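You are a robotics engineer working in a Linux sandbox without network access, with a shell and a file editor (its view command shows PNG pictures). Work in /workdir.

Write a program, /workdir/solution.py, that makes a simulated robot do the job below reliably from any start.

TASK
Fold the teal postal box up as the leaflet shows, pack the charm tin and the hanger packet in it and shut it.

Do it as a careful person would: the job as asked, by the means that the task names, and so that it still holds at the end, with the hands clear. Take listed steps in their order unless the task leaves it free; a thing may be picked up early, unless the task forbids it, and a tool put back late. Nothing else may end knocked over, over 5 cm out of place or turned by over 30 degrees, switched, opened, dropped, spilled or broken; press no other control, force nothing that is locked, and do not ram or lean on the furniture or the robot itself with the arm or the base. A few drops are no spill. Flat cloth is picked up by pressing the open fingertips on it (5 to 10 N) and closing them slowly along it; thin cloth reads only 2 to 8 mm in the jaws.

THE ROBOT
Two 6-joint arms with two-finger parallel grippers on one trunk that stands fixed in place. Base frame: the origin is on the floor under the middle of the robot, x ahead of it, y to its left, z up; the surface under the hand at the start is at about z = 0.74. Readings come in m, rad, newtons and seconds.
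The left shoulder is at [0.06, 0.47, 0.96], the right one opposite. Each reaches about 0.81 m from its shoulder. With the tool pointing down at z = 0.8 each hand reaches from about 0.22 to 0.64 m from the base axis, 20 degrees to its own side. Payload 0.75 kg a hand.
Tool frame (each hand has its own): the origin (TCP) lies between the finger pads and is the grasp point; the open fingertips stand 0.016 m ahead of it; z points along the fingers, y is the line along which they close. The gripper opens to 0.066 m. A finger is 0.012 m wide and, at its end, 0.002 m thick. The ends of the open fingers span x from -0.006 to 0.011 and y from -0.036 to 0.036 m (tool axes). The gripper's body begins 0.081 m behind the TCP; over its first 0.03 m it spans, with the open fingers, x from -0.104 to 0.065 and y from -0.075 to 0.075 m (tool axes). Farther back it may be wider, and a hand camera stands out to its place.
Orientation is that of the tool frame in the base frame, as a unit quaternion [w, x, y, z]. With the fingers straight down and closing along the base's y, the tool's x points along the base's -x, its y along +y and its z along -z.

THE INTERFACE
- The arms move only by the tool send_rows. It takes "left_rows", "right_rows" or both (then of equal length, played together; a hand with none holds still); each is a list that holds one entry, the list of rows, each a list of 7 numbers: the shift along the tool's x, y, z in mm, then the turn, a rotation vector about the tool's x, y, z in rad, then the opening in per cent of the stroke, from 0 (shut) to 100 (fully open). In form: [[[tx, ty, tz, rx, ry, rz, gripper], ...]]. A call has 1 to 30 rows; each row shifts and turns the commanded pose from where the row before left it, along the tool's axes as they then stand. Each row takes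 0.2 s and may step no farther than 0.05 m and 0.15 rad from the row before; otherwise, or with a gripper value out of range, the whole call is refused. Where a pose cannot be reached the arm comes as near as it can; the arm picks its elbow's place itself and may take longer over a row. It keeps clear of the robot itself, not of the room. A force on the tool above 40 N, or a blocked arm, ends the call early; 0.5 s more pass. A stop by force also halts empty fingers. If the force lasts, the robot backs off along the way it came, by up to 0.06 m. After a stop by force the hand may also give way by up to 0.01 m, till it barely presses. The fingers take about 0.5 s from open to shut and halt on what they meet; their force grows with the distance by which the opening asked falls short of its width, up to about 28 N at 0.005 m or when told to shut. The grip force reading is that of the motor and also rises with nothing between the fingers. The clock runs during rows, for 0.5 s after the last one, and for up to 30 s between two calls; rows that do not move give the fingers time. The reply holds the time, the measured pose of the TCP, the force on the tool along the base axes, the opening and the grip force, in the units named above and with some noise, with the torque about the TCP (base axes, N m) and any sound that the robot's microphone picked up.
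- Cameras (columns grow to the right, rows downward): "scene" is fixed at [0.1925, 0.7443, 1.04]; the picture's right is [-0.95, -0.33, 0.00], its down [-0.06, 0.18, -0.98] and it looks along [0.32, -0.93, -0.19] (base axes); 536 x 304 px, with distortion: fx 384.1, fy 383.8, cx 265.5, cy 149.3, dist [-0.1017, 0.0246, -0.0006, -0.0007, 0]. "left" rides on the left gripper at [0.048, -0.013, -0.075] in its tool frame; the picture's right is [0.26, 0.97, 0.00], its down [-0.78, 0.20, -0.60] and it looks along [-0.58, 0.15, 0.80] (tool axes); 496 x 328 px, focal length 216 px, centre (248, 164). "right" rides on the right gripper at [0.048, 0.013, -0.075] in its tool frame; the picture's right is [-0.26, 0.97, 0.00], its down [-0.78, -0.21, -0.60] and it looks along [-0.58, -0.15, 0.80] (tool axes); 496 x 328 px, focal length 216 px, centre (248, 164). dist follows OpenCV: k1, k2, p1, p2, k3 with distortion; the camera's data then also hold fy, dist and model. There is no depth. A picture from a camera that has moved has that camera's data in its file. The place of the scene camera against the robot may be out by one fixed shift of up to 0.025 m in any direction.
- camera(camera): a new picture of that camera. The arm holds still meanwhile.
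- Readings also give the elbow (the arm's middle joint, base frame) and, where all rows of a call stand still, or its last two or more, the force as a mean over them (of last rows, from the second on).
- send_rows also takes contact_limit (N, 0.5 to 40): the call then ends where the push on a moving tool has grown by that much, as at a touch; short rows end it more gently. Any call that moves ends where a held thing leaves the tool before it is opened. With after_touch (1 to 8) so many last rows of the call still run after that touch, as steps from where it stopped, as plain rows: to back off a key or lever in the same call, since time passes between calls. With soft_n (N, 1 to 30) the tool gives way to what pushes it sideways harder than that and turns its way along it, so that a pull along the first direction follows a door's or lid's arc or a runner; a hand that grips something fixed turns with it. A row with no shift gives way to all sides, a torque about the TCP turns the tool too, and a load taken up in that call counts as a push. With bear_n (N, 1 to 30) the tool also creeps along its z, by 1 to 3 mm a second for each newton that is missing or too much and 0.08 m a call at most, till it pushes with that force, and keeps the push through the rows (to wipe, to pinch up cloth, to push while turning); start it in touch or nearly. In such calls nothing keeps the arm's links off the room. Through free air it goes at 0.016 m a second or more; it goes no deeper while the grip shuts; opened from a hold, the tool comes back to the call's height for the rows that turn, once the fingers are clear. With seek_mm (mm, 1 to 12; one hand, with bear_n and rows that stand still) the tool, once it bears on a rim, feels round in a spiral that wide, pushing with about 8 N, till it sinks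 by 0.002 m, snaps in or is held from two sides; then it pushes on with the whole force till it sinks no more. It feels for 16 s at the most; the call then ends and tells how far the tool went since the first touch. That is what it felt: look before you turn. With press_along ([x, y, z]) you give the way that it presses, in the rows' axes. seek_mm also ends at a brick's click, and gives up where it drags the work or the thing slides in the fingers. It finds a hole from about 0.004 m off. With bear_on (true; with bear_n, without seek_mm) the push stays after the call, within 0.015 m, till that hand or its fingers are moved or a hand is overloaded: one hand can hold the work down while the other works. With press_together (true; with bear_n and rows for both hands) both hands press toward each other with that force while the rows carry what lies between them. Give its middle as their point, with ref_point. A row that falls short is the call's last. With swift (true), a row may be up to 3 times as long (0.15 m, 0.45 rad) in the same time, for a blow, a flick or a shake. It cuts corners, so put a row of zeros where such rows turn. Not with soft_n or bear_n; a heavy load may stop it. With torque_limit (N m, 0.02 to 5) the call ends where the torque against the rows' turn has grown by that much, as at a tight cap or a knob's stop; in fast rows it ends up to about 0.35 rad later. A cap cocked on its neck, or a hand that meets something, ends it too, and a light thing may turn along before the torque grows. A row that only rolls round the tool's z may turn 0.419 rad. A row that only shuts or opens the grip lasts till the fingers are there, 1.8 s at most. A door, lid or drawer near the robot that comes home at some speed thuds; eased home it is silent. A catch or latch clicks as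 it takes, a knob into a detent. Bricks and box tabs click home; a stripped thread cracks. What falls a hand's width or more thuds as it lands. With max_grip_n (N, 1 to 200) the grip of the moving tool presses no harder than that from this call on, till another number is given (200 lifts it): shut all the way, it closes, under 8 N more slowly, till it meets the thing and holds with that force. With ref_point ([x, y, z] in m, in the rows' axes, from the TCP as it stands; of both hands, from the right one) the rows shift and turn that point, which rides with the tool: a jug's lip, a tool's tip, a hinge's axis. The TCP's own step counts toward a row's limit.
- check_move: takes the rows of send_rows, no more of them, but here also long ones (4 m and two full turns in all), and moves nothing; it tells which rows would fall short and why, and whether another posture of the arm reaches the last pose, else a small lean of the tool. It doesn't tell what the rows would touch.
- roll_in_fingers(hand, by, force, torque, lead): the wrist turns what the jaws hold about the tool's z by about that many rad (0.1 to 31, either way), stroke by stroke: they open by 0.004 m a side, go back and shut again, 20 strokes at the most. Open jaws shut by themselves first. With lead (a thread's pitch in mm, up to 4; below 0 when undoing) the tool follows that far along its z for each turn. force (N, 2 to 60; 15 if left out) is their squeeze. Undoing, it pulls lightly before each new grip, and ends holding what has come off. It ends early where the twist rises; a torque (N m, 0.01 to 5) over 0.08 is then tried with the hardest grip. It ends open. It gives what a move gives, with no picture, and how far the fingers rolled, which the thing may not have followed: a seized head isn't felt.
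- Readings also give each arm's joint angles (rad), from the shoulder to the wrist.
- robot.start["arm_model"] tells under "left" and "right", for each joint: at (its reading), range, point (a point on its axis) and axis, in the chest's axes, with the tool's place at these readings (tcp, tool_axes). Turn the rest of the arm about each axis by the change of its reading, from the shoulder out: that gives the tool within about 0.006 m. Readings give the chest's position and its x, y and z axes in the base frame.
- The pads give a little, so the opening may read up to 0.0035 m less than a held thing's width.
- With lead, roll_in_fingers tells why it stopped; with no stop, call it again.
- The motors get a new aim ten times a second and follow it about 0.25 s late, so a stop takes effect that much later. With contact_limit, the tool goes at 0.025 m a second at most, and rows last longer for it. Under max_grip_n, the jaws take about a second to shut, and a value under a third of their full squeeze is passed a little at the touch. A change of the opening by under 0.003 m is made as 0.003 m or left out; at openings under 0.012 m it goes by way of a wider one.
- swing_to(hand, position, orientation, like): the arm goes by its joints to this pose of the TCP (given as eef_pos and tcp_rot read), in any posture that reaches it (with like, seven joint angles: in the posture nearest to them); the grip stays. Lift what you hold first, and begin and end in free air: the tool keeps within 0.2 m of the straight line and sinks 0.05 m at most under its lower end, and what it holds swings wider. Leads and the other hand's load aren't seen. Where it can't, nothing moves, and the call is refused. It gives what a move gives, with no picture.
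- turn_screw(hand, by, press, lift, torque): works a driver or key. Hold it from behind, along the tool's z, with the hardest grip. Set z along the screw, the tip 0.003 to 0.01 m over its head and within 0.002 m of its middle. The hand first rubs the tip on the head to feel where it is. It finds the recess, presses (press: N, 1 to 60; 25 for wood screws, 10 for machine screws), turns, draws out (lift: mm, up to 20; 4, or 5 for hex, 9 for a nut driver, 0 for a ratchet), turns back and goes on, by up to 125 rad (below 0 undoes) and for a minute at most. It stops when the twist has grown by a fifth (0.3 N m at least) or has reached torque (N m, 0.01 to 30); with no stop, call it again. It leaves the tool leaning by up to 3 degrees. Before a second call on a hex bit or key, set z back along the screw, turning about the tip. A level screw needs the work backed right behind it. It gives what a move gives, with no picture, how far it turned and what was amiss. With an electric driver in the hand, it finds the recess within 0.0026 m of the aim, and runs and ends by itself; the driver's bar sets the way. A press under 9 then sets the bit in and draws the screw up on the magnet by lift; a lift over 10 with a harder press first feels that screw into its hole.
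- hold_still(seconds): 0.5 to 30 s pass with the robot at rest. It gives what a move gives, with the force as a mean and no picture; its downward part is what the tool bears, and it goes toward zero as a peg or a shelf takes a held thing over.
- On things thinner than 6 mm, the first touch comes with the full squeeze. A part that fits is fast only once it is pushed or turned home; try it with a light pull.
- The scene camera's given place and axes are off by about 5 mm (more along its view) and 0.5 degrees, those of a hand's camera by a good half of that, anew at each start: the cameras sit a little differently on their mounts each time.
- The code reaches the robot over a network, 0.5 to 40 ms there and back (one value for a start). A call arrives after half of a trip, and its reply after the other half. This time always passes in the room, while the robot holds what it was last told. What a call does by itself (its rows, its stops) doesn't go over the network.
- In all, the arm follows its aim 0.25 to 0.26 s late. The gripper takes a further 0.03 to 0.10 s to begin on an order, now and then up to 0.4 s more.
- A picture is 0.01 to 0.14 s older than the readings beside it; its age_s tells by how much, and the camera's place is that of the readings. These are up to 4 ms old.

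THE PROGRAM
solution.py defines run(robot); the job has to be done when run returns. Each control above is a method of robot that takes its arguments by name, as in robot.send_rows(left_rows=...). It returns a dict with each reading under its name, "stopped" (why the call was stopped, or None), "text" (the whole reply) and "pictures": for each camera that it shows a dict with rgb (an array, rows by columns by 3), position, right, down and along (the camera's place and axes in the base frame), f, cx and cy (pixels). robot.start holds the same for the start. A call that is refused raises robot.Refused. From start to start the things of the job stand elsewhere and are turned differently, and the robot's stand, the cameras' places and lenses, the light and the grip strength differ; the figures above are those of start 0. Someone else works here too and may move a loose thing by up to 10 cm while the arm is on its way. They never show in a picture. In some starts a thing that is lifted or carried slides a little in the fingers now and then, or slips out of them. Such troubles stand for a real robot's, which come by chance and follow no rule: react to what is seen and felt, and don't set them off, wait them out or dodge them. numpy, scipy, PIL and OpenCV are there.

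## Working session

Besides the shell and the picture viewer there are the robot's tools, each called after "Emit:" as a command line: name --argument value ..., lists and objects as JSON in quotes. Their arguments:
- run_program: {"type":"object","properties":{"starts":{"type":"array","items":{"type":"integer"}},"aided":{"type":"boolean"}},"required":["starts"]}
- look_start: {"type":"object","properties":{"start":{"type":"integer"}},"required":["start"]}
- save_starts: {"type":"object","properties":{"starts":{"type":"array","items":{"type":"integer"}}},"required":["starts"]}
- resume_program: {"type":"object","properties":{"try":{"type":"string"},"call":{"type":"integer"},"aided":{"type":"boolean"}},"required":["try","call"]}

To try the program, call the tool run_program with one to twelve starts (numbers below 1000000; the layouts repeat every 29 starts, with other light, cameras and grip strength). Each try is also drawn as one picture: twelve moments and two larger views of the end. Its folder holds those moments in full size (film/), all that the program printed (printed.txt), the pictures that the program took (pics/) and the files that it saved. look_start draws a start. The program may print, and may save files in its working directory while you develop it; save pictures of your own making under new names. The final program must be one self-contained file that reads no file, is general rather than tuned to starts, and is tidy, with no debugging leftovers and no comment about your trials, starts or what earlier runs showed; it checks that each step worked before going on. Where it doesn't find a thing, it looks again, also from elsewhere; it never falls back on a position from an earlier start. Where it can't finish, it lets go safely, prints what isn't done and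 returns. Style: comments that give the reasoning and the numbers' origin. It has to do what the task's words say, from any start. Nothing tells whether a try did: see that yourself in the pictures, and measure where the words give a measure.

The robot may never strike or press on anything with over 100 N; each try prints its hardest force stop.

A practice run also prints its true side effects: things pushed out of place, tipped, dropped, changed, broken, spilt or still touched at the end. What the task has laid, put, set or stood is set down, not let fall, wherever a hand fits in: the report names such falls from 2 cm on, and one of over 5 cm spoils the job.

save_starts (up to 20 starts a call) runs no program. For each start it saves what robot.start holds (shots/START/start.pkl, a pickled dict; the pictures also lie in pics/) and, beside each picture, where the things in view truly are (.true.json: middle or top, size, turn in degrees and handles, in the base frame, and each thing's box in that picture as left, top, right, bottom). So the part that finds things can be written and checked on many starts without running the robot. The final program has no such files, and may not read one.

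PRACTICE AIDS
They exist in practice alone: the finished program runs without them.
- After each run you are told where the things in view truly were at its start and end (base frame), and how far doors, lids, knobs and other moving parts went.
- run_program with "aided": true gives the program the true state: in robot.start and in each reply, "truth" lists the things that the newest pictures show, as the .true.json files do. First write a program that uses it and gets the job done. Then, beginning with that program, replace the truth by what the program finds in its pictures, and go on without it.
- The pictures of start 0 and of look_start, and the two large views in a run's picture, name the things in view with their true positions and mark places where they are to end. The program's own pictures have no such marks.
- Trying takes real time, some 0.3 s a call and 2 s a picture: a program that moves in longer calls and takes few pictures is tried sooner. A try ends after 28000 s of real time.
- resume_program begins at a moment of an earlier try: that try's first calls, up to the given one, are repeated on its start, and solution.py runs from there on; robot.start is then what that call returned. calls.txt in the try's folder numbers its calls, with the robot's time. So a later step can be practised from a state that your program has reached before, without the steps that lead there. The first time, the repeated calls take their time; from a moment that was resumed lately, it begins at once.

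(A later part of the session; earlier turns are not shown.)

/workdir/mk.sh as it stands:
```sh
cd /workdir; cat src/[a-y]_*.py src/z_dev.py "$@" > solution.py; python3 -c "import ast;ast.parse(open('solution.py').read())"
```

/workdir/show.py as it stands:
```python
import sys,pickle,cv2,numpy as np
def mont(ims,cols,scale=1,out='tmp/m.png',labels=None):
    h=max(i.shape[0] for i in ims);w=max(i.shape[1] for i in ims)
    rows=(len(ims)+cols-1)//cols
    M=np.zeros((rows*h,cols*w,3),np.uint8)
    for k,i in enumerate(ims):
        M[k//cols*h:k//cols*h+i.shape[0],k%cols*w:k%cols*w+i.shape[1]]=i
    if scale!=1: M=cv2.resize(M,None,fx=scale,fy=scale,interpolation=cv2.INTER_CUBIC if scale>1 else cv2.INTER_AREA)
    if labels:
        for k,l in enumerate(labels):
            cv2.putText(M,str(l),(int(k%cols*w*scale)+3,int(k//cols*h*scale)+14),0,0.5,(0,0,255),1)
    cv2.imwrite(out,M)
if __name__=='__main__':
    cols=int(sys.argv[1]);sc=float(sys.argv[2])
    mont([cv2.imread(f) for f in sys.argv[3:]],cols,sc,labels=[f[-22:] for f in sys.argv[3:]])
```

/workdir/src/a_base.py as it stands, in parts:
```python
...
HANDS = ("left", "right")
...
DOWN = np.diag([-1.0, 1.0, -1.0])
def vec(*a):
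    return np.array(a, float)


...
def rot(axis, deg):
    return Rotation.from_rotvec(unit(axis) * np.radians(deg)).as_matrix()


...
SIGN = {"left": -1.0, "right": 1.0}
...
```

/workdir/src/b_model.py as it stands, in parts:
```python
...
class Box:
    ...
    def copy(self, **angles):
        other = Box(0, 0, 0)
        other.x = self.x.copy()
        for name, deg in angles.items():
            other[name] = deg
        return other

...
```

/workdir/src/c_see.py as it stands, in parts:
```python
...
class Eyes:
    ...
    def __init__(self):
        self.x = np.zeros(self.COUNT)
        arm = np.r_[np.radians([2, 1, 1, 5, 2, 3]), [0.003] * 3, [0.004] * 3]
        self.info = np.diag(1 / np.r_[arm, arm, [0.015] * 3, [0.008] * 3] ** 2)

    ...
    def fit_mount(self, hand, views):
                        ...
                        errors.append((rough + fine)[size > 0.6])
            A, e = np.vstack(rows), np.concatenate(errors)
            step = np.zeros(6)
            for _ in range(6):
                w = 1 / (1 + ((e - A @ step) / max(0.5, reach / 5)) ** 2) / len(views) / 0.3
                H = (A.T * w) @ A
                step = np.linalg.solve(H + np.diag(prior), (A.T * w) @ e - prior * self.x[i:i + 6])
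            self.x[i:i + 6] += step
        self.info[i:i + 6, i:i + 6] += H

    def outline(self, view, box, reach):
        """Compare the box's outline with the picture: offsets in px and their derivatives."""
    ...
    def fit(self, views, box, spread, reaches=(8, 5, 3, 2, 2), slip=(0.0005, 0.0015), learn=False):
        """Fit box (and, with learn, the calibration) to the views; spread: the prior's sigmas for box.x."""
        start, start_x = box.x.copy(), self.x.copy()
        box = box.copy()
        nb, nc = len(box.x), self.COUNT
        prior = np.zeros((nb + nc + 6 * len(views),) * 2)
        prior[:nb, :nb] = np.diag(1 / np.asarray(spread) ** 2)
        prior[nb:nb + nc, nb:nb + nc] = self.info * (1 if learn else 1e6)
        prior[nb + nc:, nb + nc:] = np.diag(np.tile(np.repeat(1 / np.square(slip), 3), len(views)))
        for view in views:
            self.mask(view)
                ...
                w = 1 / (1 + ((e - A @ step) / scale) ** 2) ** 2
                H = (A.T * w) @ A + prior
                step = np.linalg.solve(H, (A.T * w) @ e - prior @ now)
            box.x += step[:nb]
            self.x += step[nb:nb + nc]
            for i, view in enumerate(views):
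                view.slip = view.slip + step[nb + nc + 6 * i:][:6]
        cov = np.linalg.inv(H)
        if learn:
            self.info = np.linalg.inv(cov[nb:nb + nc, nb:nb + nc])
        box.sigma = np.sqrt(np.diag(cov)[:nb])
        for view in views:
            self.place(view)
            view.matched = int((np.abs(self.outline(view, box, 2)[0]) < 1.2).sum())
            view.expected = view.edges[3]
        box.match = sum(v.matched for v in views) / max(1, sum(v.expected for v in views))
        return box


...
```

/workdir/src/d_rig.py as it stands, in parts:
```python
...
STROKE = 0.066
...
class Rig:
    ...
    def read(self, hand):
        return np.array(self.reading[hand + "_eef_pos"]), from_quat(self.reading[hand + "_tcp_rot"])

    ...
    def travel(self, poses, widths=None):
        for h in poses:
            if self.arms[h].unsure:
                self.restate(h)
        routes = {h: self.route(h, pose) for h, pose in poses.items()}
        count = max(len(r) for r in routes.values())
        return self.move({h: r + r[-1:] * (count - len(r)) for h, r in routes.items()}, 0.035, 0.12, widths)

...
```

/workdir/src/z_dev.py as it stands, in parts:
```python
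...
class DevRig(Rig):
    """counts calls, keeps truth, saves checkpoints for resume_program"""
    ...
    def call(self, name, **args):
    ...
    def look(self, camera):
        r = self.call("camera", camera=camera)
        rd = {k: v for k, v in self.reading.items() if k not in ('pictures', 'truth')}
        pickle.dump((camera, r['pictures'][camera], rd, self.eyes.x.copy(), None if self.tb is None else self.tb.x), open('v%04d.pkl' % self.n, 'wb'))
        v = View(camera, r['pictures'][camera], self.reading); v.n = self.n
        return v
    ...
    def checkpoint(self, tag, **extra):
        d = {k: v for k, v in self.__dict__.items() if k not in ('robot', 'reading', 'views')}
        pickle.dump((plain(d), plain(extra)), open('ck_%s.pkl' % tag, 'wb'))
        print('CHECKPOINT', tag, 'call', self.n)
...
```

```bash
cd /workdir; ls runs/040_start10 | head -30; ls runs/038_start10 | head -20; cat shots/10/pics/000_scene.true.json | head -c 2500; ls shots/10 shots/10/pics
```

```text
calls.txt
ck_rolled.pkl
film
film.png
log.pkl
pics
printed.txt
solution.py
v0458.pkl
v0460.pkl
v0462.pkl
v0464.pkl
v0466.pkl
v0468.pkl
v0470.pkl
v0472.pkl
v0475.pkl
v0479.pkl
v0480.pkl
v0481.pkl
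calls.txt
ck_r.pkl
ck_rolled.pkl
film
film.png
log.pkl
pics
printed.txt
solution.py
v0432.pkl
v0433.pkl
v0435.pkl
v0436.pkl
v0438.pkl
v0439.pkl
v0441.pkl
v0442.pkl
v0445.pkl
v0446.pkl
v0448.pkl
{"time_s": 0.0, "things": [{"name": "teal postal box", "centre": [0.332, -0.012, 0.741], "size": [0.153, 0.108, 0.003], "yaw": -106.0, "tilt": 0, "foot_top_z": [0.74, 0.743], "box": [270, 161, 341, 202]}, {"name": "charm tin", "centre": [0.35, 0.272, 0.748], "size": [0.05, 0.05, 0.017], "yaw": -37.0, "tilt": 0, "foot_top_z": [0.74, 0.757], "box": [234, 236, 262, 262]}, {"name": "teal postal box inside", "top": [0.333, -0.012, 0.743], "size": [0.126, 0.071], "yaw": -106.0}, {"name": "hanger packet", "centre": [0.331, -0.245, 0.748], "size": [0.053, 0.036, 0.017], "yaw": -1.0, "tilt": 0, "foot_top_z": [0.74, 0.757], "box": [322, 133, 343, 146]}, {"name": "teal postal box left side", "centre": [0.358, 0.081, 0.741], "moves": "turns", "axis": [0.96, -0.27, 0.0], "pivot": [0.352, 0.062, 0.741], "now": 0.0, "shut_open": [90.0, 0.0], "box": [260, 185, 306, 209]}, {"name": "teal postal box left front ear", "centre": [0.285, 0.101, 0.741], "handles": [[0.266, 0.098, 0.741]], "moves": "turns", "axis": [0.27, 0.96, 0.0], "pivot": [0.309, 0.095, 0.741], "now": -0.0, "shut_open": [90.0, 0.0], "box": [298, 201, 325, 216]}, {"name": "teal postal box right back ear", "centre": [0.376, -0.124, 0.741], "handles": [[0.393, -0.124, 0.741]], "moves": "turns", "axis": [-0.27, -0.96, 0.0], "pivot": [0.354, -0.119, 0.741], "now": 0.0, "shut_open": [90.0, 0.0], "box": [294, 152, 315, 161]}, {"name": "teal postal box left back ear", "centre": [0.428, 0.061, 0.741], "handles": [[0.441, 0.049, 0.741]], "moves": "turns", "axis": [-0.27, -0.96, 0.0], "pivot": [0.406, 0.068, 0.741], "now": 0.0, "shut_open": [90.0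, 0.0], "box": [249, 179, 270, 192]}, {"name": "teal postal box right lid wing", "centre": [0.448, -0.133, 0.741], "handles": [[0.454, -0.144, 0.741]], "moves": "turns", "axis": [-0.96, 0.27, 0.0], "pivot": [0.449, -0.119, 0.741], "now": 0.0, "shut_open": [90.0, 0.0], "box": [269, 145, 293, 156]}, {"name": "teal postal box front wall", "centre": [0.261, 0.008, 0.741], "moves": "turns", "axis": [0.27, 0.96, 0.0], "pivot": [0.28, 0.003, 0.741], "now": -0.0, "shut_open": [90.0, 0.0], "box": [308, 174, 357, 208]}, {"name": "teal postal box right side", "centre": [0.306, -0.104, 0.741], "moves": "turns", "axis": [-0.96, 0.27, 0.0], "pivot": [0.311, -0.085, 0.741], "now": 0.0, "shut_open": [90.0, 0.0], "box": [307, 155, 349, 174]}, {"name": "teal postal box wall top", "centre": [0.239, 0.014, 0.741], "moves": "turns", "axis": [0.27, 0.96, 0.0], "pivot": [0.242, 0.013, 0.741], "now": -shots/10:
pics
start.pkl

shots/10/pics:
000_left.json
000_left.png
000_left.true.json
000_right.json
000_right.png
000_right.true.json
000_scene.json
000_scene.png
000_scene.true.json
```

```bash
cd /workdir; python3 show.py 3 0.8 shots/1/pics/000_scene.png shots/1/pics/000_left.png shots/1/pics/000_right.png shots/6/pics/000_scene.png shots/6/pics/000_left.png shots/6/pics/000_right.png shots/27/pics/000_scene.png shots/27/pics/000_left.png shots/27/pics/000_right.png
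```

```text
(no output)
```

View /workdir/tmp/m.png

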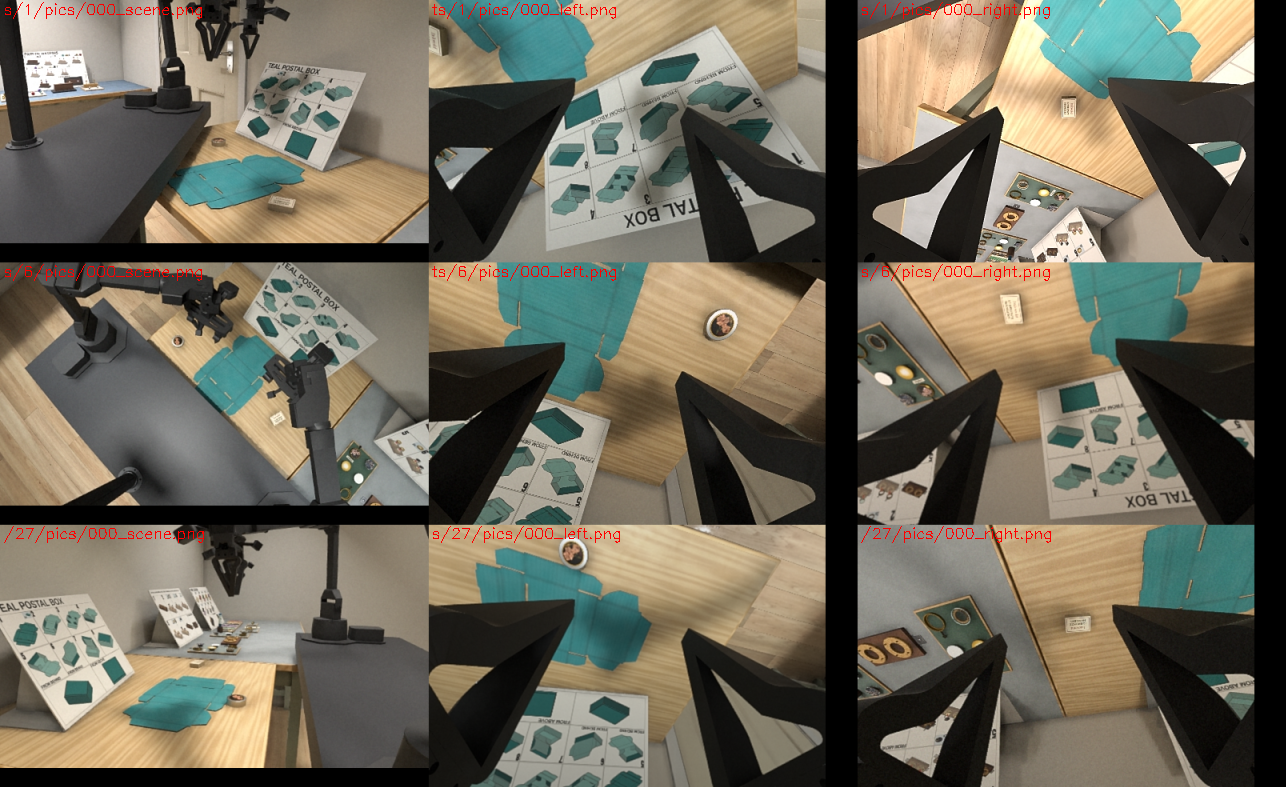

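```bash
cd /workdir; for r in 038 040 041; do echo "=== $r"; awk '/^def run\(robot\)/{f=1} f' runs/${r}_start10/solution.py; cat runs/${r}_start10/printed.txt | head -40; done; grep -l '"back", *0.167\|'"'back',0.167" runs/*/solution.py
```

```text
=== 038
def run(robot):
    g,j=resume(robot,'035_start10/ck_front.pkl')
    h=j.front_hand;b=j.box;r0=b['top']+b['inner']
    st=[j.straddle(r0,b['front']-15),j.straddle(r0,b['front']+15),j.straddle(max(r0,40),88)]+[j.straddle(r,90) for r in (60,80,100,115,130,145,160,170)]
    p=st[0][0];g.move({h:[(p[0]+Z*0.06,p[1]),p]},widths={h:st[0][1]})
    for p,w,bx in st[1:]:
        r=bx['top']+bx['inner']
        n=bx.frames()['inner'][0][:,2]
        if 95<r<105: j.withdraw(j.lid_hand)
        g.arms[h].push=n*3 if r<95 else Z*n[2]*8
        if not g.move({h:p},0.004,widths={h:w},max_grip_n=200): break
        j.note('r%.0f %.0f/%.0f'%(r,w*1e3,g.width(h)*1e3),[h]);g.look('scene')
        if np.linalg.norm(g.error(h))>0.015: break
    j.save('r')
    g.arms[h].push=Z*0
    g.move({h:j.straddle(180)[0]},widths={h:0.0},rows=5);j.note('shut',[h]);print(g.width(h))
    g.grip(h,0.03);j.note('open',[h])
    j.release(h,0.06)
    j.withdraw(*HANDS);j.cheat();j.save('rolled')
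r12 40/40#432 F [  0.7 -94.9  66. ] e[0.7 5.6 5.4] F[ 0  1 -3] front=70 
r40 40/39#435 F [  0.8 -59.4  56.8] e[ 0.9 -3.6 -3.9] F[-1  2  2] front=91 top=25 inner=9 fearR=92 fearL=92 
r60 40/39#438 F [  1.2 -49.6  47.7] e[ 1.4 -4.9 -3.5] F[ 0  4 -1] top=52 inner=11 fearR=96 fearL=96 
r80 40/40#441 F [  2.9 -43.9  41.4] e[ 2.9 -3.1 -2.2] F[-2  0  0] top=74 
r100 37/37#445 F [  0.3 -40.7  31.4] e[ 0.5 -1.5 -4.1] F[-2 -2 -3] (0.366 -0.002 179) top=99 inner=14 fearR=90 sideL=90 fearL=90 
r115 34/34#448 F [  0.5 -39.   27.7] e[ 0.6  0.2 -2.2] F[-2 -3 -3] inner=24 
r130 30/30#451 F [  0.2 -40.1  23. ] e[ 0.3  0.7 -0.7] F[-1 -2 -4] (0.366 0.000 179) inner=34 
  #453 ['stopped in row 2 (left hand): the held thing left the tool; the commanded pose is now the measured one']
CHECKPOINT r call 453
shut   #455 F [ -0.2 -48.5  18.5] e[-0.3  2.2  5.5] F[ 2  2 -7] (0.367 -0.002 180) top=71 inner=109 lid=12 
0.0084
open   #457 F [ -0.1 -49.4  18.7] e[-0.2  1.3  5.7] F[ 3  3 -8] (0.367 0.003 180) front=86 inner=81 
  cheat #463 (0.369 0.119 179) front=59 top=59 inner=61 lid=14 fearL=88 tilt22
CHECKPOINT rolled call 463
=== 040
def run(robot):
    g,j=resume(robot,'039_start10/ck_shut.pkl')
    h=j.front_hand
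    for n in (15,10,6):
        g.grip(h,0.0,max_grip_n=n);j.note('grip%d %.1f'%(n,g.width(h)*1e3),[h])
    for f in (6,10,14,18,22,26):
        g.bear({h:-Z*f});t=g.reading['text'];j.note('down%d %.1f'%(f,g.width(h)*1e3),[h])
        if 'click' in t: print(t[-300:],[k for k in g.reading if 'left' not in k and 'right' not in k]);break
    g.bear({h:-Z*0})
    g.grip(h,0.03);j.note('open',[h])
    j.release(h,0.06)
    j.withdraw(*HANDS);j.cheat();j.save('rolled')
grip15 8.6#458 F [  0.1 -51.4  20.9] e[ 0.1 -0.6  1.9] F[ 2  2 -3] (0.366 0.002 179) 
grip10 8.6#460 F [ -0.5 -52.1  21.2] e[-0.5 -1.2  2.2] F[ 3  4 -5] 
grip6 9.0#462 F [ -0.4 -52.   21.4] e[-0.3 -1.1  2.4] F[ 3  4 -5] 
down6 9.0#464 F [ -0.2 -52.4  21.2] e[-0.2 -1.5  2.1] F[  3   4 -11] 
down10 9.0#466 F [ -1.2 -53.3  20.3] e[-1.1 -2.4  1.2] F[  4   5 -15] 
down14 9.0#468 F [ -1.7 -53.8  19.9] e[-1.6 -2.9  0.8] F[  4   5 -19] (0.365 0.004 179) tilt1
down18 9.0#470 F [ -3.2 -54.9  18.2] e[-3.  -3.9 -0.8] F[  5   6 -22] (0.363 0.005 179) top=74 inner=106 
  #471 ['heard: click, click']
down22 9.0#472 F [ -3.1 -55.1  17.2] e[-2.9 -4.1 -1.9] F[  4   5 -25] front=90 top=81 inner=99 
int angles: [0.599, 0.333, 0.0, 1.991, 0.831, 0.658, -0.082]
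right_elbow: [0.1871, -0.383, 1.224]
left joints allow a turn about the tool's z of: [3.84, -2.094]
chest position: [-0.0002, 0.0001, 0.9601]
chest axes: [[1.0, 0.0, 0.0001], [0.0, 1.0, 0.0001], [-0.0001, -0.0001, 1.0]]
heard: click, click ['stopped', 'text', 'time_s', 'chest position', 'chest axes', 'heard', 'truth', 'pictures']
open   #475 F [  0.1 -52.5  20.9] e[ 0.1 -1.6  1.9] F[ 2  3 -4] (0.366 0.004 179) inner=98 
  cheat #481 
CHECKPOINT rolled call 481
=== 041
def run(robot):
    g,j=resume(robot,'040_start10/ck_rolled.pkl')
    h=j.front_hand
    R=j.stance(0,0,(-1,0));p=tip_pose(j.at(0,-51,22),R)
    j.approach({h:p},{h:0.03});g.move({h:p},0.012);g.grip(h,0.0,max_grip_n=15)
    g.move({h:(p[0]+j.dir(0,-1)*0.06,R)},0.01);g.grip(h,0.03);j.withdraw(h);j.cheat();j.save('shifted')
    for n in ('wingL','wingR','flap'):
        j.fold_leaf(n);j.cheat();j.save(n)
        assert j.box[n]>60
  cheat #491 (0.368 0.062 180) 
CHECKPOINT shifted call 491
  chose (0, -1) 0.015
  chose ((np.float64(15.0), 130), 35, 0, 180) 0.001
under  #498 L [104.8 162.7  15.7] e[ 6.6  6.8 -0.4] F[-2 -2  1] 
held   #504 F [ 13.3 128.4   7.9] e[-1.7 -1.5  0.2] F[  4   6 -27] L [105.2 161.2  15.5] e[ 6.9  5.3 -0.6] F[-4  1  3] back=-2 lid=8 wingL=4 tilt6
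leaf   #506 L [ 94.1 163.4  18. ] e[  3.7  11.3 -14.6] F[-16   5  20] (0.367 0.064 180) wingL=13 tilt6
leaf   #508 L [ 47.4 146.3  19.6] e[-17.4  -3.6 -16.7] F[-7 10 15] wingL=0 tilt6
leaf   #510 L [ 43.6 149.1  14. ] e[-5.   0.3 -4.4] F[ 0  0 -4] tilt6
over   #512 L [ 43.6 149.1  14. ] e[-5.   0.3 -4.4] F[ 0  0 -4] tilt6
  cheat #519 lid=9 
CHECKPOINT wingL call 519
Traceback (most recent call last):
  File "solution.py", line 1425, in run
    assert j.box[n]>60
           ^^^^^^^^^^^
AssertionError
```

```bash
cd /workdir; for r in 039 044 045; do echo "=== $r"; awk '/^def run\(robot\)/{f=1} f' runs/${r}_start10/solution.py;  done; grep -n "0.167" runs/*/solution.py | cut -c1-200 | head; cat runs/060_start10/printed.txt | tail -32
```

```text
=== 039
def run(robot):
    g,j=resume(robot,'038_start10/ck_r.pkl')
    h=j.front_hand
    g.arms[h].push=Z*0
    p=j.straddle(180)[0];p=(p[0]+Z*0.006,p[1])
    g.move({h:p},widths={h:0.0},rows=5);j.note('shut %.1f'%(g.width(h)*1e3),[h]);g.look('scene')
    j.save('shut')
    for f in (8,16,24,32):
        g.bear({h:-Z*f});j.note('down%d %.1f'%(f,g.width(h)*1e3),[h])
    for n in (15,8,4):
        g.grip(h,0.0,max_grip_n=n);j.note('grip%d %.1f'%(n,g.width(h)*1e3),[h])
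    g.bear({h:-Z*0})
    g.grip(h,0.03);j.note('open',[h])
=== 044
def run(robot):
    g,j=resume(robot,'041_start10/ck_shifted.pkl')
    for h in HANDS: g.resync(h); g.restate(h)
    rng=np.random.default_rng(0)
    for k in range(8):
        ps={}
        for h in HANDS:
            s=-SIGN[h]
            while True:
                R=frame(vec(rng.uniform(-0.3,0.5),-s*rng.uniform(0.1,1.0),-1),x=rot(Z,rng.uniform(90,270))@X)
                p=vec(rng.uniform(0.3,0.42),s*rng.uniform(0.14,0.2),rng.uniform(0.86,0.9))
                if j.room(h,(p,R))>0.01:break
            ps[h]=p,R
        g.travel(ps);o=''
        for i in range(3):
            o+=' | '+' '.join(str(g.error(h)*1e3) for h in HANDS)
            g.settle(*HANDS,within=0.0006,tries=1)
        print(o)
=== 045
def run(robot):
    g,j=resume(robot,'041_start10/ck_shifted.pkl')
    for h in HANDS: g.resync(h); g.restate(h)
    for n in ('wingL','wingR','flap'):
        j.fold_leaf(n);j.cheat();j.save(n)
        assert j.box[n]>60
runs/026_start10/solution.py:1251:    print(prise(j,h,'back lid flap',A,0.167,5,32,12,hold=20,step=4,lift=1.5))
  cheat #661 
  chose -1 0.026
  chose (45, -1) 0.012
nest   #669 F [  1.6 -54.6  38.5] e[ 1.6 -0.1  3.5] F[  2   7 -24] L [ -2.2 208.3  47.3] e[-2.2 -0.9  0.2] F[ 1  0 -1] (0.392 0.073 -180) 
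     k0 #672 e[-1.4  2.3  1.6] push[-0.  1.  1.] back=24 
     k3 #676 e[-2.3  0.8 -1.9] push[-0.  1.  0.] back=36 lid=27 
     k6 #680 e[-1.5 -0.6 -2.9] push[-0.  1.  0.] front=91 back=49 lid=34 
     k9 #684 e[-1.7  0.3 -0.5] push[-0.  1. -0.] back=66 lid=36 
     k12 #688 e[-2.4  1.5 -0. ] push[-0.  2. -1.] back=85 bearR=89 
     k15 #692 e[-0.3 -0.8 -1. ] push[-0.  1. -1.] back=91 lid=52 bearL=90 
half   #694 F [  1.6 -53.6  38.4] e[1.6 0.9 3.4] F[  1   6 -23] L [ 0.1  9.1 73.5] e[ 0.1  0.7 -0.6] F[ 0 -2 -2] lid=58 
over   #698 F [  0.7 -77.5  55.3] e[ 0.7 -0.3  0.4] F[0 0 0] L [ 0.3  8.4 73.7] e[ 0.2  0.1 -0.3] F[ 0  0 -1] front=89 
CHECKPOINT over call 698
tuck   #700 F [ -0.5 -66.4  48. ] e[-0.5 -1.1  0.8] F[ 2  4 -4] L [-1.5  6.8 74.1] e[-1.6 -1.5 -0. ] F[ 0 -1 -2] (0.391 0.075 -180) flap=73 
tuck   #702 F [  0.  -53.   40.1] e[ 0.  -0.6  0.7] F[ 1  6 -2] L [-0.6  6.1 75. ] e[-0.7 -2.3  1. ] F[-2  0 -1] (0.391 0.077 180) lid=56 flap=107 
tuck   #704 F [  0.2 -48.5  22. ] e[0.2 2.6 2.8] F[ 1  4 -3] L [-0.8  0.6 66.5] e[-0.8 -2.3  1.5] F[-1 -1 -2] lid=66 flap=112 
     k0 #706 e[-1.   1.9  2.1] push[-0.  2. -5.] flap=110 
in     #709 F [ -0.5 -50.1  18.8] e[-0.5  1.  -0.4] F[-1  2  2] L [-1.  -0.9 56.4] e[-1.1 -0.4  0.3] F[ 1 -2 -6] back=89 lid=78 flap=113 
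off    #711 F [  0.4 -71.7  47.2] e[ 0.4  0.1 -0.3] F[-1 -1  1] L [-5.7 -2.8 44.6] e[-5.7 -1.2 -7. ] F[-2  3 -1] (0.387 0.081 -179) back=87 lid=93 flap=86 
     k0 #713 e[-6.   0.6 -7.9] push[-0.  1. -7.] lid=95 flap=85 
     k3 #717 e[-3.7  3.1  1.9] push[ 0. -0. -0.] 
down   #718 F [ -0.1 -72.1  47.4] e[-0.1 -0.4 -0.1] F[0 0 0] L [-3.6 -5.9 41.1] e[-3.6 -3.1  1.9] F[ 1  0 -1] 
CHECKPOINT down call 718
fwd    #720 L [-3.1 -7.2 39.8] e[-3.1 -4.4  0.5] F[ -2   2 -12] back=88 lid=96 
  free #726 flap=83 
  later #730 
```

```bash
cd /workdir; cp -r src tmp/src_060; python3 - <<'E'
import re
s=open('src/c_see.py').read()
s=s.replace("""        self.x = np.zeros(self.COUNT)
        arm =""","""        self.x, self.mean = np.zeros((2, self.COUNT))
        arm =""")
s=s.replace("""        self.info[i:i + 6, i:i + 6] += H
""","""        self.info[i:i + 6, i:i + 6] += H
        self.mean[i:i + 6] = self.x[i:i + 6]
""")
s=s.replace("start, start_x = box.x.copy(), self.x.copy()","start, start_x = box.x.copy(), (self.mean if learn else self.x).copy()")
s=s.replace("""        if learn:
            self.info = np.linalg.inv(cov[nb:nb + nc, nb:nb + nc])
""","")
open('src/c_see.py','w').write(s)
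E
cat > tmp/e.py <<'E'
def high(h,tilt): return vec(0.30,-SIGN[h]*0.17,1.06),rot(Y,-tilt)@DOWN
def run(robot):
    g=DevRig(robot);vs=[]
    for tilt in (-12,12,36):
        g.travel({h:high(h,tilt) for h in HANDS},dict.fromkeys(HANDS,STROKE))
        g.call('hold_still',seconds=0.5)
        vs+=[g.look(h) for h in HANDS]
    vs.append(g.look('scene'))
    g.checkpoint('high')
E
sh mk.sh tmp/e.py
```

```text
(no output)
```

Emit:
run_program --starts '[1,3,6,7,21,27]' --aided true

```text
start 1: the program ran to its end; ended at 10 s after 15 calls; force stops 0; side effects: none; picture: runs/061_start1/film.png
truly, at the start (base frame, m): teal postal box middle [0.303, 0.085, 0.741], turned -52.0 degrees; charm tin middle [0.246, 0.348, 0.748], turned 166.0 degrees; teal postal box inside top [0.304, 0.086, 0.743], turned -52.0 degrees; hanger packet middle [0.436, -0.032, 0.748], turned -14.0 degrees; box leaflet middle [0.496, 0.39, 0.873], turned -50.0 degrees; teal postal box left lid wing middle [0.364, 0.241, 0.741], turned to 0.0 degrees (shut 90.0, open 0.0); teal postal box right front ear middle [0.302, -0.037, 0.741], turned to -0.0 degrees (shut 90.0, open 0.0); teal postal box front wall middle [0.244, 0.039, 0.741], turned to -0.0 degrees (shut 90.0, open 0.0); teal postal box left back ear middle [0.302, 0.205, 0.741], turned to 0.0 degrees (shut 90.0, open 0.0); teal postal box wall top middle [0.226, 0.025, 0.741], turned to -0.0 degrees (shut 90.0, open 0.0); teal postal box right side middle [0.362, 0.009, 0.741], turned to 0.0 degrees (shut 90.0, open 0.0); teal postal box inner wall middle [0.209, 0.012, 0.741], turned to 0.0 degrees (shut 90.0, open 0.0); teal postal box lid flap middle [0.466, 0.211, 0.741], turned to 0.0 degrees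 (shut 90.0, open 0.0); teal postal box lid middle [0.415, 0.172, 0.741], turned to -0.0 degrees (shut 90.0, open 0.0); teal postal box right back ear middle [0.419, 0.054, 0.741], turned to 0.0 degrees (shut 90.0, open 0.0); teal postal box left side middle [0.244, 0.161, 0.741], turned to 0.0 degrees (shut 90.0, open 0.0)
truly, at the end (base frame, m): teal postal box middle [0.303, 0.085, 0.741], turned -52.0 degrees; charm tin middle [0.246, 0.348, 0.748], turned 166.0 degrees; teal postal box inside top [0.304, 0.086, 0.743], turned -52.0 degrees; hanger packet middle [0.436, -0.032, 0.748], turned -14.0 degrees; teal postal box left back ear middle [0.302, 0.205, 0.741], turned to 0.0 degrees (shut 90.0, open 0.0); teal postal box left side middle [0.244, 0.161, 0.741], turned to 0.0 degrees (shut 90.0, open 0.0); teal postal box back wall middle [0.361, 0.13, 0.741], turned to -0.0 degrees (shut 90.0, open 0.0); teal postal box left lid wing middle [0.364, 0.241, 0.741], turned to 0.0 degrees (shut 90.0, open 0.0); teal postal box lid middle [0.415, 0.172, 0.741], turned to -0.0 degrees (shut 90.0, open 0.0); teal postal box left front ear middle [0.185, 0.114, 0.741], turned to -0.0 degrees (shut 90.0, open 0.0); teal postal box right front ear middle [0.302, -0.037, 0.741], turned to -0.0 degrees (shut 90.0, open 0.0); teal postal box front wall middle [0.244, 0.039, 0.741], turned to -0.0 degrees (shut 90.0, open 0.0); teal postal box wall top middle [0.226, 0.025, 0.741], turned to -0.0 degrees (shut 90.0, open 0.0); teal postal box right back ear middle [0.419, 0.054, 0.741], turned to 0.0 degrees (shut 90.0, open 0.0); teal postal box lid flap middle [0.466, 0.211, 0.741], turned to 0.0 degrees (shut 90.0, open 0.0); teal postal box right side middle [0.362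, 0.009, 0.741], turned to 0.0 degrees (shut 90.0, open 0.0)
truly, parts that move: teal postal box left lid wing turns from 90 (shut) to 0 (open) degrees: 0 at the start, 0 to 0 on the way, 0 at the end; teal postal box right front ear turns from 90 (shut) to 0 (open) degrees: -0 at the start, -0 to -0 on the way, -0 at the end; teal postal box front wall turns from 90 (shut) to 0 (open) degrees: -0 at the start, -0 to -0 on the way, -0 at the end; teal postal box left back ear turns from 90 (shut) to 0 (open) degrees: 0 at the start, 0 to 0 on the way, 0 at the end; teal postal box wall top turns from 90 (shut) to 0 (open) degrees: -0 at the start, -0 to -0 on the way, -0 at the end; teal postal box right side turns from 90 (shut) to 0 (open) degrees: 0 at the start, 0 to 0 on the way, 0 at the end; teal postal box inner wall turns from 90 (shut) to 0 (open) degrees: 0 at the start, 0 to 0 on the way, 0 at the end; teal postal box lid flap turns from 90 (shut) to 0 (open) degrees: 0 at the start, 0 to 0 on the way, 0 at the end
CHECKPOINT high call 15

start 3: the program ran to its end; ended at 10 s after 15 calls; force stops 0; side effects: none; picture: runs/061_start3/film.png
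truly, at the start (base frame, m): teal postal box middle [0.461, -0.057, 0.741], turned -167.0 degrees; charm tin middle [0.458, 0.269, 0.748], turned -6.0 degrees; teal postal box inside top [0.462, -0.059, 0.743], turned -167.0 degrees; hanger packet middle [0.463, 0.172, 0.748], turned 66.0 degrees; teal postal box right side middle [0.368, -0.079, 0.741], turned to 0.0 degrees (shut 90.0, open 0.0); teal postal box right back ear middle [0.385, -0.15, 0.741], turned to 0.0 degrees (shut 90.0, open 0.0); teal postal box right front ear middle [0.351, -0.006, 0.741], turned to -0.0 degrees (shut 90.0, open 0.0); teal postal box back wall middle [0.478, -0.129, 0.741], turned to -0.0 degrees (shut 90.0, open 0.0); teal postal box right lid wing middle [0.411, -0.217, 0.741], turned to 0.0 degrees (shut 90.0, open 0.0); teal postal box front wall middle [0.444, 0.015, 0.741], turned to -0.0 degrees (shut 90.0, open 0.0); teal postal box wall top middle [0.439, 0.037, 0.741], turned to -0.0 degrees (shut 90.0, open 0.0); teal postal box inner wall middle [0.434, 0.059, 0.741], turned to 0.0 degrees (shut 90.0, open 0.0); teal postal box lid middle [0.494, -0.195, 0.741], turned to -0.0 degrees (shut 90.0, open 0.0); teal postal box left side middle [0.555, -0.035, 0.741], turned to 0.0 degrees (shut 90.0, open 0.0); teal postal box left back ear middle [0.571, -0.106, 0.741], turned to 0.0 degrees (shut 90.0, open 0.0); teal postal box lid flap middle [0.509, -0.258, 0.741], turned to 0.0 degrees (shut 90.0, open 0.0)
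truly, at the end (base frame, m): teal postal box middle [0.461, -0.057, 0.741], turned -167.0 degrees; charm tin middle [0.458, 0.269, 0.748], turned -6.0 degrees; teal postal box inside top [0.462, -0.059, 0.743], turned -167.0 degrees; hanger packet middle [0.463, 0.172, 0.748], turned 66.0 degrees; teal postal box right back ear middle [0.385, -0.15, 0.741], turned to 0.0 degrees (shut 90.0, open 0.0); teal postal box right side middle [0.368, -0.079, 0.741], turned to 0.0 degrees (shut 90.0, open 0.0); teal postal box right lid wing middle [0.411, -0.217, 0.741], turned to 0.0 degrees (shut 90.0, open 0.0); teal postal box inner wall middle [0.434, 0.059, 0.741], turned to 0.0 degrees (shut 90.0, open 0.0); teal postal box right front ear middle [0.351, -0.006, 0.741], turned to -0.0 degrees (shut 90.0, open 0.0); teal postal box back wall middle [0.478, -0.129, 0.741], turned to -0.0 degrees (shut 90.0, open 0.0); teal postal box wall top middle [0.439, 0.037, 0.741], turned to -0.0 degrees (shut 90.0, open 0.0); teal postal box lid middle [0.494, -0.195, 0.741], turned to -0.0 degrees (shut 90.0, open 0.0); teal postal box front wall middle [0.444, 0.015, 0.741], turned to -0.0 degrees (shut 90.0, open 0.0); teal postal box lid flap middle [0.509, -0.258, 0.741], turned to 0.0 degrees (shut 90.0, open 0.0); teal postal box left front ear middle [0.537, 0.038, 0.741], turned to -0.0 degrees (shut 90.0, open 0.0); teal postal box left back ear middle [0.571, -0.106, 0.741], turned to 0.0 degrees (shut 90.0, open 0.0)
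truly, parts that move: teal postal box right side turns from 90 (shut) to 0 (open) degrees: 0 at the start, 0 to 0 on the way, 0 at the end; teal postal box right back ear turns from 90 (shut) to 0 (open) degrees: 0 at the start, 0 to 0 on the way, 0 at the end; teal postal box right front ear turns from 90 (shut) to 0 (open) degrees: -0 at the start, -0 to -0 on the way, -0 at the end; teal postal box back wall turns from 90 (shut) to 0 (open) degrees: -0 at the start, -0 to -0 on the way, -0 at the end; teal postal box right lid wing turns from 90 (shut) to 0 (open) degrees: 0 at the start, 0 to 0 on the way, 0 at the end; teal postal box front wall turns from 90 (shut) to 0 (open) degrees: -0 at the start, -0 to -0 on the way, -0 at the end; teal postal box wall top turns from 90 (shut) to 0 (open) degrees: -0 at the start, -0 to -0 on the way, -0 at the end; teal postal box inner wall turns from 90 (shut) to 0 (open) degrees: 0 at the start, 0 to 0 on the way, 0 at the end
CHECKPOINT high call 15

start 6: the program ran to its end; ended at 10 s after 15 calls; force stops 0; side effects: none; picture: runs/061_start6/film.png
truly, at the start (base frame, m): teal postal box middle [0.306, 0.013, 0.741], turned -91.0 degrees; charm tin middle [0.273, 0.275, 0.748], turned 32.0 degrees; teal postal box inside top [0.307, 0.012, 0.743], turned -91.0 degrees; hanger packet middle [0.328, -0.231, 0.748], turned -15.0 degrees; teal postal box left side middle [0.307, 0.109, 0.741], turned to 0.0 degrees (shut 90.0, open 0.0); teal postal box left back ear middle [0.38, 0.107, 0.741], turned to 0.0 degrees (shut 90.0, open 0.0); teal postal box left front ear middle [0.232, 0.11, 0.741], turned to -0.0 degrees (shut 90.0, open 0.0); teal postal box left lid wing middle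 [0.451, 0.096, 0.741], turned to 0.0 degrees (shut 90.0, open 0.0); teal postal box back wall middle [0.379, 0.011, 0.741], turned to -0.0 degrees (shut 90.0, open 0.0); teal postal box front wall middle [0.232, 0.014, 0.741], turned to -0.0 degrees (shut 90.0, open 0.0); teal postal box wall top middle [0.209, 0.014, 0.741], turned to -0.0 degrees (shut 90.0, open 0.0); teal postal box inner wall middle [0.186, 0.014, 0.741], turned to 0.0 degrees (shut 90.0, open 0.0); teal postal box lid middle [0.448, 0.01, 0.741], turned to -0.0 degrees (shut 90.0, open 0.0); teal postal box right side middle [0.304, -0.084, 0.741], turned to 0.0 degrees (shut 90.0, open 0.0); teal postal box right back ear middle [0.377, -0.084, 0.741], turned to 0.0 degrees (shut 90.0, open 0.0); teal postal box right front ear middle [0.229, -0.082, 0.741], turned to -0.0 degrees (shut 90.0, open 0.0)
truly, at the end (base frame, m): teal postal box middle [0.306, 0.013, 0.741], turned -91.0 degrees; charm tin middle [0.273, 0.275, 0.748], turned 32.0 degrees; teal postal box inside top [0.307, 0.012, 0.743], turned -91.0 degrees; teal postal box left side middle [0.307, 0.109, 0.741], turned to 0.0 degrees (shut 90.0, open 0.0); teal postal box left front ear middle [0.232, 0.11, 0.741], turned to -0.0 degrees (shut 90.0, open 0.0); teal postal box left back ear middle [0.38, 0.107, 0.741], turned to 0.0 degrees (shut 90.0, open 0.0); teal postal box right side middle [0.304, -0.084, 0.741], turned to 0.0 degrees (shut 90.0, open 0.0); teal postal box right front ear middle [0.229, -0.082, 0.741], turned to -0.0 degrees (shut 90.0, open 0.0); teal postal box right back ear middle [0.377, -0.084, 0.741], turned to 0.0 degrees (shut 90.0, open 0.0); teal postal box front wall middle [0.232, 0.014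, 0.741], turned to -0.0 degrees (shut 90.0, open 0.0); teal postal box left lid wing middle [0.451, 0.096, 0.741], turned to 0.0 degrees (shut 90.0, open 0.0); teal postal box wall top middle [0.209, 0.014, 0.741], turned to -0.0 degrees (shut 90.0, open 0.0); teal postal box back wall middle [0.379, 0.011, 0.741], turned to -0.0 degrees (shut 90.0, open 0.0); teal postal box right lid wing middle [0.449, -0.076, 0.741], turned to 0.0 degrees (shut 90.0, open 0.0); teal postal box inner wall middle [0.186, 0.014, 0.741], turned to 0.0 degrees (shut 90.0, open 0.0); teal postal box lid middle [0.448, 0.01, 0.741], turned to -0.0 degrees (shut 90.0, open 0.0)
truly, parts that move: teal postal box left side turns from 90 (shut) to 0 (open) degrees: 0 at the start, 0 to 0 on the way, 0 at the end; teal postal box left back ear turns from 90 (shut) to 0 (open) degrees: 0 at the start, 0 to 0 on the way, 0 at the end; teal postal box left front ear turns from 90 (shut) to 0 (open) degrees: -0 at the start, -0 to -0 on the way, -0 at the end; teal postal box left lid wing turns from 90 (shut) to 0 (open) degrees: 0 at the start, 0 to 0 on the way, 0 at the end; teal postal box back wall turns from 90 (shut) to 0 (open) degrees: -0 at the start, -0 to -0 on the way, -0 at the end; teal postal box front wall turns from 90 (shut) to 0 (open) degrees: -0 at the start, -0 to -0 on the way, -0 at the end; teal postal box wall top turns from 90 (shut) to 0 (open) degrees: -0 at the start, -0 to -0 on the way, -0 at the end; teal postal box inner wall turns from 90 (shut) to 0 (open) degrees: 0 at the start, 0 to 0 on the way, 0 at the end
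CHECKPOINT high call 15

start 7: the program ran to its end; ended at 14 s after 15 calls; force stops 0; side effects: none; picture: runs/061_start7/film.png
truly, at the start (base frame, m): teal postal box middle [0.367, -0.003, 0.741], turned -138.0 degrees; charm tin middle [0.548, 0.265, 0.748], turned 93.0 degrees; teal postal box inside top [0.368, -0.004, 0.743], turned -138.0 degrees; hanger packet middle [0.375, -0.245, 0.748], turned 167.0 degrees; teal postal box right lid wing middle [0.4, -0.168, 0.741], turned to 0.0 degrees (shut 90.0, open 0.0); teal postal box lid flap middle [0.505, -0.156, 0.741], turned to 0.0 degrees (shut 90.0, open 0.0); teal postal box right back ear middle [0.345, -0.121, 0.741], turned to 0.0 degrees (shut 90.0, open 0.0); teal postal box lid middle [0.462, -0.108, 0.741], turned to -0.0 degrees (shut 90.0, open 0.0); teal postal box back wall middle [0.416, -0.058, 0.741], turned to -0.0 degrees (shut 90.0, open 0.0); teal postal box right side middle [0.296, -0.067, 0.741], turned to 0.0 degrees (shut 90.0, open 0.0); teal postal box left lid wing middle [0.528, -0.052, 0.741], turned to 0.0 degrees (shut 90.0, open 0.0); teal postal box left back ear middle [0.487, 0.007, 0.741], turned to 0.0 degrees (shut 90.0, open 0.0); teal postal box right front ear middle [0.246, -0.012, 0.741], turned to -0.0 degrees (shut 90.0, open 0.0); box leaflet middle [0.732, -0.099, 0.873], turned -85.0 degrees; teal postal box left side middle [0.438, 0.062, 0.741], turned to 0.0 degrees (shut 90.0, open 0.0); glass cabochon middle [0.4, -0.5, 0.758], turned -90.0 degrees
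truly, at the end (base frame, m): teal postal box middle [0.367, -0.003, 0.741], turned -138.0 degrees; charm tin middle [0.548, 0.265, 0.748], turned 93.0 degrees; teal postal box inside top [0.368, -0.004, 0.743], turned -138.0 degrees; hanger packet middle [0.375, -0.245, 0.748], turned 167.0 degrees; teal postal box right back ear middle [0.345, -0.121, 0.741], turned to 0.0 degrees (shut 90.0, open 0.0); teal postal box inner wall middle [0.287, 0.085, 0.741], turned to 0.0 degrees (shut 90.0, open 0.0); teal postal box right side middle [0.296, -0.067, 0.741], turned to 0.0 degrees (shut 90.0, open 0.0); teal postal box wall top middle [0.302, 0.069, 0.741], turned to -0.0 degrees (shut 90.0, open 0.0); teal postal box left front ear middle [0.388, 0.117, 0.741], turned to -0.0 degrees (shut 90.0, open 0.0); teal postal box right lid wing middle [0.4, -0.168, 0.741], turned to 0.0 degrees (shut 90.0, open 0.0); teal postal box front wall middle [0.317, 0.052, 0.741], turned to -0.0 degrees (shut 90.0, open 0.0); teal postal box right front ear middle [0.246, -0.012, 0.741], turned to -0.0 degrees (shut 90.0, open 0.0); teal postal box back wall middle [0.416, -0.058, 0.741], turned to -0.0 degrees (shut 90.0, open 0.0); teal postal box left side middle [0.438, 0.062, 0.741], turned to 0.0 degrees (shut 90.0, open 0.0); teal postal box lid middle [0.462, -0.108, 0.741], turned to -0.0 degrees (shut 90.0, open 0.0); teal postal box lid flap middle [0.505, -0.156, 0.741], turned to 0.0 degrees (shut 90.0, open 0.0)
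truly, parts that move: teal postal box right lid wing turns from 90 (shut) to 0 (open) degrees: 0 at the start, 0 to 0 on the way, 0 at the end; teal postal box lid flap turns from 90 (shut) to 0 (open) degrees: 0 at the start, 0 to 0 on the way, 0 at the end; teal postal box right back ear turns from 90 (shut) to 0 (open) degrees: 0 at the start, 0 to 0 on the way, 0 at the end; teal postal box lid turns from 90 (shut) to 0 (open) degrees: -0 at the start, -0 to -0 on the way, -0 at the end; teal postal box back wall turns from 90 (shut) to 0 (open) degrees: -0 at the start, -0 to -0 on the way, -0 at the end; teal postal box right side turns from 90 (shut) to 0 (open) degrees: 0 at the start, 0 to 0 on the way, 0 at the end; teal postal box left lid wing turns from 90 (shut) to 0 (open) degrees: 0 at the start, 0 to 0 on the way, 0 at the end; teal postal box left back ear turns from 90 (shut) to 0 (open) degrees: 0 at the start, 0 to 0 on the way, 0 at the end
CHECKPOINT high call 15

start 21: the program ran to its end; ended at 11 s after 15 calls; force stops 0; side effects: none; picture: runs/061_start21/film.png
truly, at the start (base frame, m): teal postal box middle [0.377, 0.138, 0.741], turned -59.0 degrees; charm tin middle [0.294, 0.396, 0.748], turned -177.0 degrees; teal postal box inside top [0.379, 0.139, 0.743], turned -59.0 degrees; hanger packet middle [0.394, -0.08, 0.748], turned 69.0 degrees; teal postal box right front ear middle [0.362, 0.018, 0.741], turned to -0.0 degrees (shut 90.0, open 0.0); teal postal box inner wall middle [0.275, 0.077, 0.741], turned to 0.0 degrees (shut 90.0, open 0.0); teal postal box wall top middle [0.294, 0.089, 0.741], turned to -0.0 degrees (shut 90.0, open 0.0); teal postal box left lid wing middle [0.457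, 0.286, 0.741], turned to 0.0 degrees (shut 90.0, open 0.0); teal postal box front wall middle [0.314, 0.101, 0.741], turned to -0.0 degrees (shut 90.0, open 0.0); teal postal box left back ear middle [0.391, 0.258, 0.741], turned to 0.0 degrees (shut 90.0, open 0.0); teal postal box right side middle [0.427, 0.056, 0.741], turned to 0.0 degrees (shut 90.0, open 0.0); teal postal box left side middle [0.328, 0.221, 0.741], turned to 0.0 degrees (shut 90.0, open 0.0); teal postal box left front ear middle [0.264, 0.182, 0.741], turned to -0.0 degrees (shut 90.0, open 0.0); teal postal box lid middle [0.499, 0.212, 0.741], turned to -0.0 degrees (shut 90.0, open 0.0); teal postal box lid flap middle [0.554, 0.244, 0.741], turned to 0.0 degrees (shut 90.0, open 0.0); teal postal box back wall middle [0.441, 0.176, 0.741], turned to -0.0 degrees (shut 90.0, open 0.0)
truly, at the end (base frame, m): teal postal box middle [0.377, 0.138, 0.741], turned -59.0 degrees; charm tin middle [0.294, 0.396, 0.748], turned -177.0 degrees; teal postal box inside top [0.379, 0.139, 0.743], turned -59.0 degrees; hanger packet middle [0.394, -0.08, 0.748], turned 69.0 degrees; teal postal box left front ear middle [0.264, 0.182, 0.741], turned to -0.0 degrees (shut 90.0, open 0.0); teal postal box front wall middle [0.314, 0.101, 0.741], turned to -0.0 degrees (shut 90.0, open 0.0); teal postal box left side middle [0.328, 0.221, 0.741], turned to 0.0 degrees (shut 90.0, open 0.0); teal postal box wall top middle [0.294, 0.089, 0.741], turned to -0.0 degrees (shut 90.0, open 0.0); teal postal box inner wall middle [0.275, 0.077, 0.741], turned to 0.0 degrees (shut 90.0, open 0.0); teal postal box left back ear middle [0.391, 0.258, 0.741], turned to 0.0 degrees (shut 90.0, open 0.0); teal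 postal box back wall middle [0.441, 0.176, 0.741], turned to -0.0 degrees (shut 90.0, open 0.0); teal postal box right front ear middle [0.362, 0.018, 0.741], turned to -0.0 degrees (shut 90.0, open 0.0); teal postal box right side middle [0.427, 0.056, 0.741], turned to 0.0 degrees (shut 90.0, open 0.0); teal postal box right back ear middle [0.489, 0.094, 0.741], turned to 0.0 degrees (shut 90.0, open 0.0); teal postal box left lid wing middle [0.457, 0.286, 0.741], turned to 0.0 degrees (shut 90.0, open 0.0); teal postal box lid middle [0.499, 0.212, 0.741], turned to -0.0 degrees (shut 90.0, open 0.0)
truly, parts that move: teal postal box right front ear turns from 90 (shut) to 0 (open) degrees: -0 at the start, -0 to -0 on the way, -0 at the end; teal postal box inner wall turns from 90 (shut) to 0 (open) degrees: 0 at the start, 0 to 0 on the way, 0 at the end; teal postal box wall top turns from 90 (shut) to 0 (open) degrees: -0 at the start, -0 to -0 on the way, -0 at the end; teal postal box left lid wing turns from 90 (shut) to 0 (open) degrees: 0 at the start, 0 to 0 on the way, 0 at the end; teal postal box front wall turns from 90 (shut) to 0 (open) degrees: -0 at the start, -0 to -0 on the way, -0 at the end; teal postal box left back ear turns from 90 (shut) to 0 (open) degrees: 0 at the start, 0 to 0 on the way, 0 at the end; teal postal box right side turns from 90 (shut) to 0 (open) degrees: 0 at the start, 0 to 0 on the way, 0 at the end; teal postal box left side turns from 90 (shut) to 0 (open) degrees: 0 at the start, 0 to 0 on the way, 0 at the end
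CHECKPOINT high call 15

start 27: the program ran to its end; ended at 10 s after 15 calls; force stops 0; side effects: none; picture: runs/061_start27/film.png
truly, at the start (base frame, m): teal postal box middle [0.476, -0.043, 0.741], turned -3.0 degrees; charm tin middle [0.337, 0.001, 0.748], turned 113.0 degrees; teal postal box inside top [0.476, -0.041, 0.743], turned -3.0 degrees; hanger packet middle [0.531, -0.315, 0.748], turned -99.0 degrees; teal postal box left lid wing middle [0.398, 0.105, 0.741], turned to 0.0 degrees (shut 90.0, open 0.0); teal postal box left back ear middle [0.384, 0.035, 0.741], turned to 0.0 degrees (shut 90.0, open 0.0); teal postal box left side middle [0.38, -0.038, 0.741], turned to 0.0 degrees (shut 90.0, open 0.0); teal postal box lid middle [0.483, 0.099, 0.741], turned to -0.0 degrees (shut 90.0, open 0.0); teal postal box inner wall middle [0.47, -0.162, 0.741], turned to 0.0 degrees (shut 90.0, open 0.0); teal postal box back wall middle [0.48, 0.031, 0.741], turned to -0.0 degrees (shut 90.0, open 0.0); teal postal box lid flap middle [0.486, 0.163, 0.741], turned to 0.0 degrees (shut 90.0, open 0.0); teal postal box wall top middle [0.471, -0.14, 0.741], turned to -0.0 degrees (shut 90.0, open 0.0); teal postal box left front ear middle [0.377, -0.113, 0.741], turned to -0.0 degrees (shut 90.0, open 0.0); glass cabochon middle [0.45, -0.55, 0.758], turned -90.0 degrees; teal postal box front wall middle [0.473, -0.117, 0.741], turned to -0.0 degrees (shut 90.0, open 0.0); inked core middle [0.53, -0.55, 0.76], turned -90.0 degrees
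truly, at the end (base frame, m): teal postal box middle [0.476, -0.043, 0.741], turned -3.0 degrees; charm tin middle [0.337, 0.001, 0.748], turned 113.0 degrees; teal postal box inside top [0.476, -0.041, 0.743], turned -3.0 degrees; hanger packet middle [0.531, -0.315, 0.748], turned -99.0 degrees; teal postal box left front ear middle [0.377, -0.113, 0.741], turned to -0.0 degrees (shut 90.0, open 0.0); teal postal box left lid wing middle [0.398, 0.105, 0.741], turned to 0.0 degrees (shut 90.0, open 0.0); teal postal box left back ear middle [0.384, 0.035, 0.741], turned to 0.0 degrees (shut 90.0, open 0.0); teal postal box left side middle [0.38, -0.038, 0.741], turned to 0.0 degrees (shut 90.0, open 0.0); teal postal box lid flap middle [0.486, 0.163, 0.741], turned to 0.0 degrees (shut 90.0, open 0.0); teal postal box inner wall middle [0.47, -0.162, 0.741], turned to 0.0 degrees (shut 90.0, open 0.0); teal postal box wall top middle [0.471, -0.14, 0.741], turned to -0.0 degrees (shut 90.0, open 0.0); teal postal box front wall middle [0.473, -0.117, 0.741], turned to -0.0 degrees (shut 90.0, open 0.0); teal postal box lid middle [0.483, 0.099, 0.741], turned to -0.0 degrees (shut 90.0, open 0.0); teal postal box back wall middle [0.48, 0.031, 0.741], turned to -0.0 degrees (shut 90.0, open 0.0); teal postal box right lid wing middle [0.569, 0.097, 0.741], turned to 0.0 degrees (shut 90.0, open 0.0); teal postal box right front ear middle [0.568, -0.123, 0.741], turned to -0.0 degrees (shut 90.0, open 0.0)
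truly, parts that move: teal postal box left lid wing turns from 90 (shut) to 0 (open) degrees: 0 at the start, 0 to 0 on the way, 0 at the end; teal postal box left back ear turns from 90 (shut) to 0 (open) degrees: 0 at the start, 0 to 0 on the way, 0 at the end; teal postal box left side turns from 90 (shut) to 0 (open) degrees: 0 at the start, 0 to 0 on the way, 0 at the end; teal postal box lid turns from 90 (shut) to 0 (open) degrees: -0 at the start, -0 to -0 on the way, -0 at the end; teal postal box inner wall turns from 90 (shut) to 0 (open) degrees: 0 at the start, 0 to 0 on the way, 0 at the end; teal postal box back wall turns from 90 (shut) to 0 (open) degrees: -0 at the start, -0 to -0 on the way, -0 at the end; teal postal box lid flap turns from 90 (shut) to 0 (open) degrees: 0 at the start, 0 to 0 on the way, 0 at the end; teal postal box wall top turns from 90 (shut) to 0 (open) degrees: -0 at the start, -0 to -0 on the way, -0 at the end
CHECKPOINT high call 15
```

```bash
cd /workdir/tmp; ls ../runs/061_start1 | head -20; python3 vv.py 061_start1 5 6 9 10 13 14 -c 3 -s 0.85 -g 1 -m
```

```text
calls.txt
ck_high.pkl
film
film.png
log.pkl
pics
printed.txt
solution.py
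v0005.pkl
v0006.pkl
v0009.pkl
v0010.pkl
v0013.pkl
v0014.pkl
v0015.pkl
```

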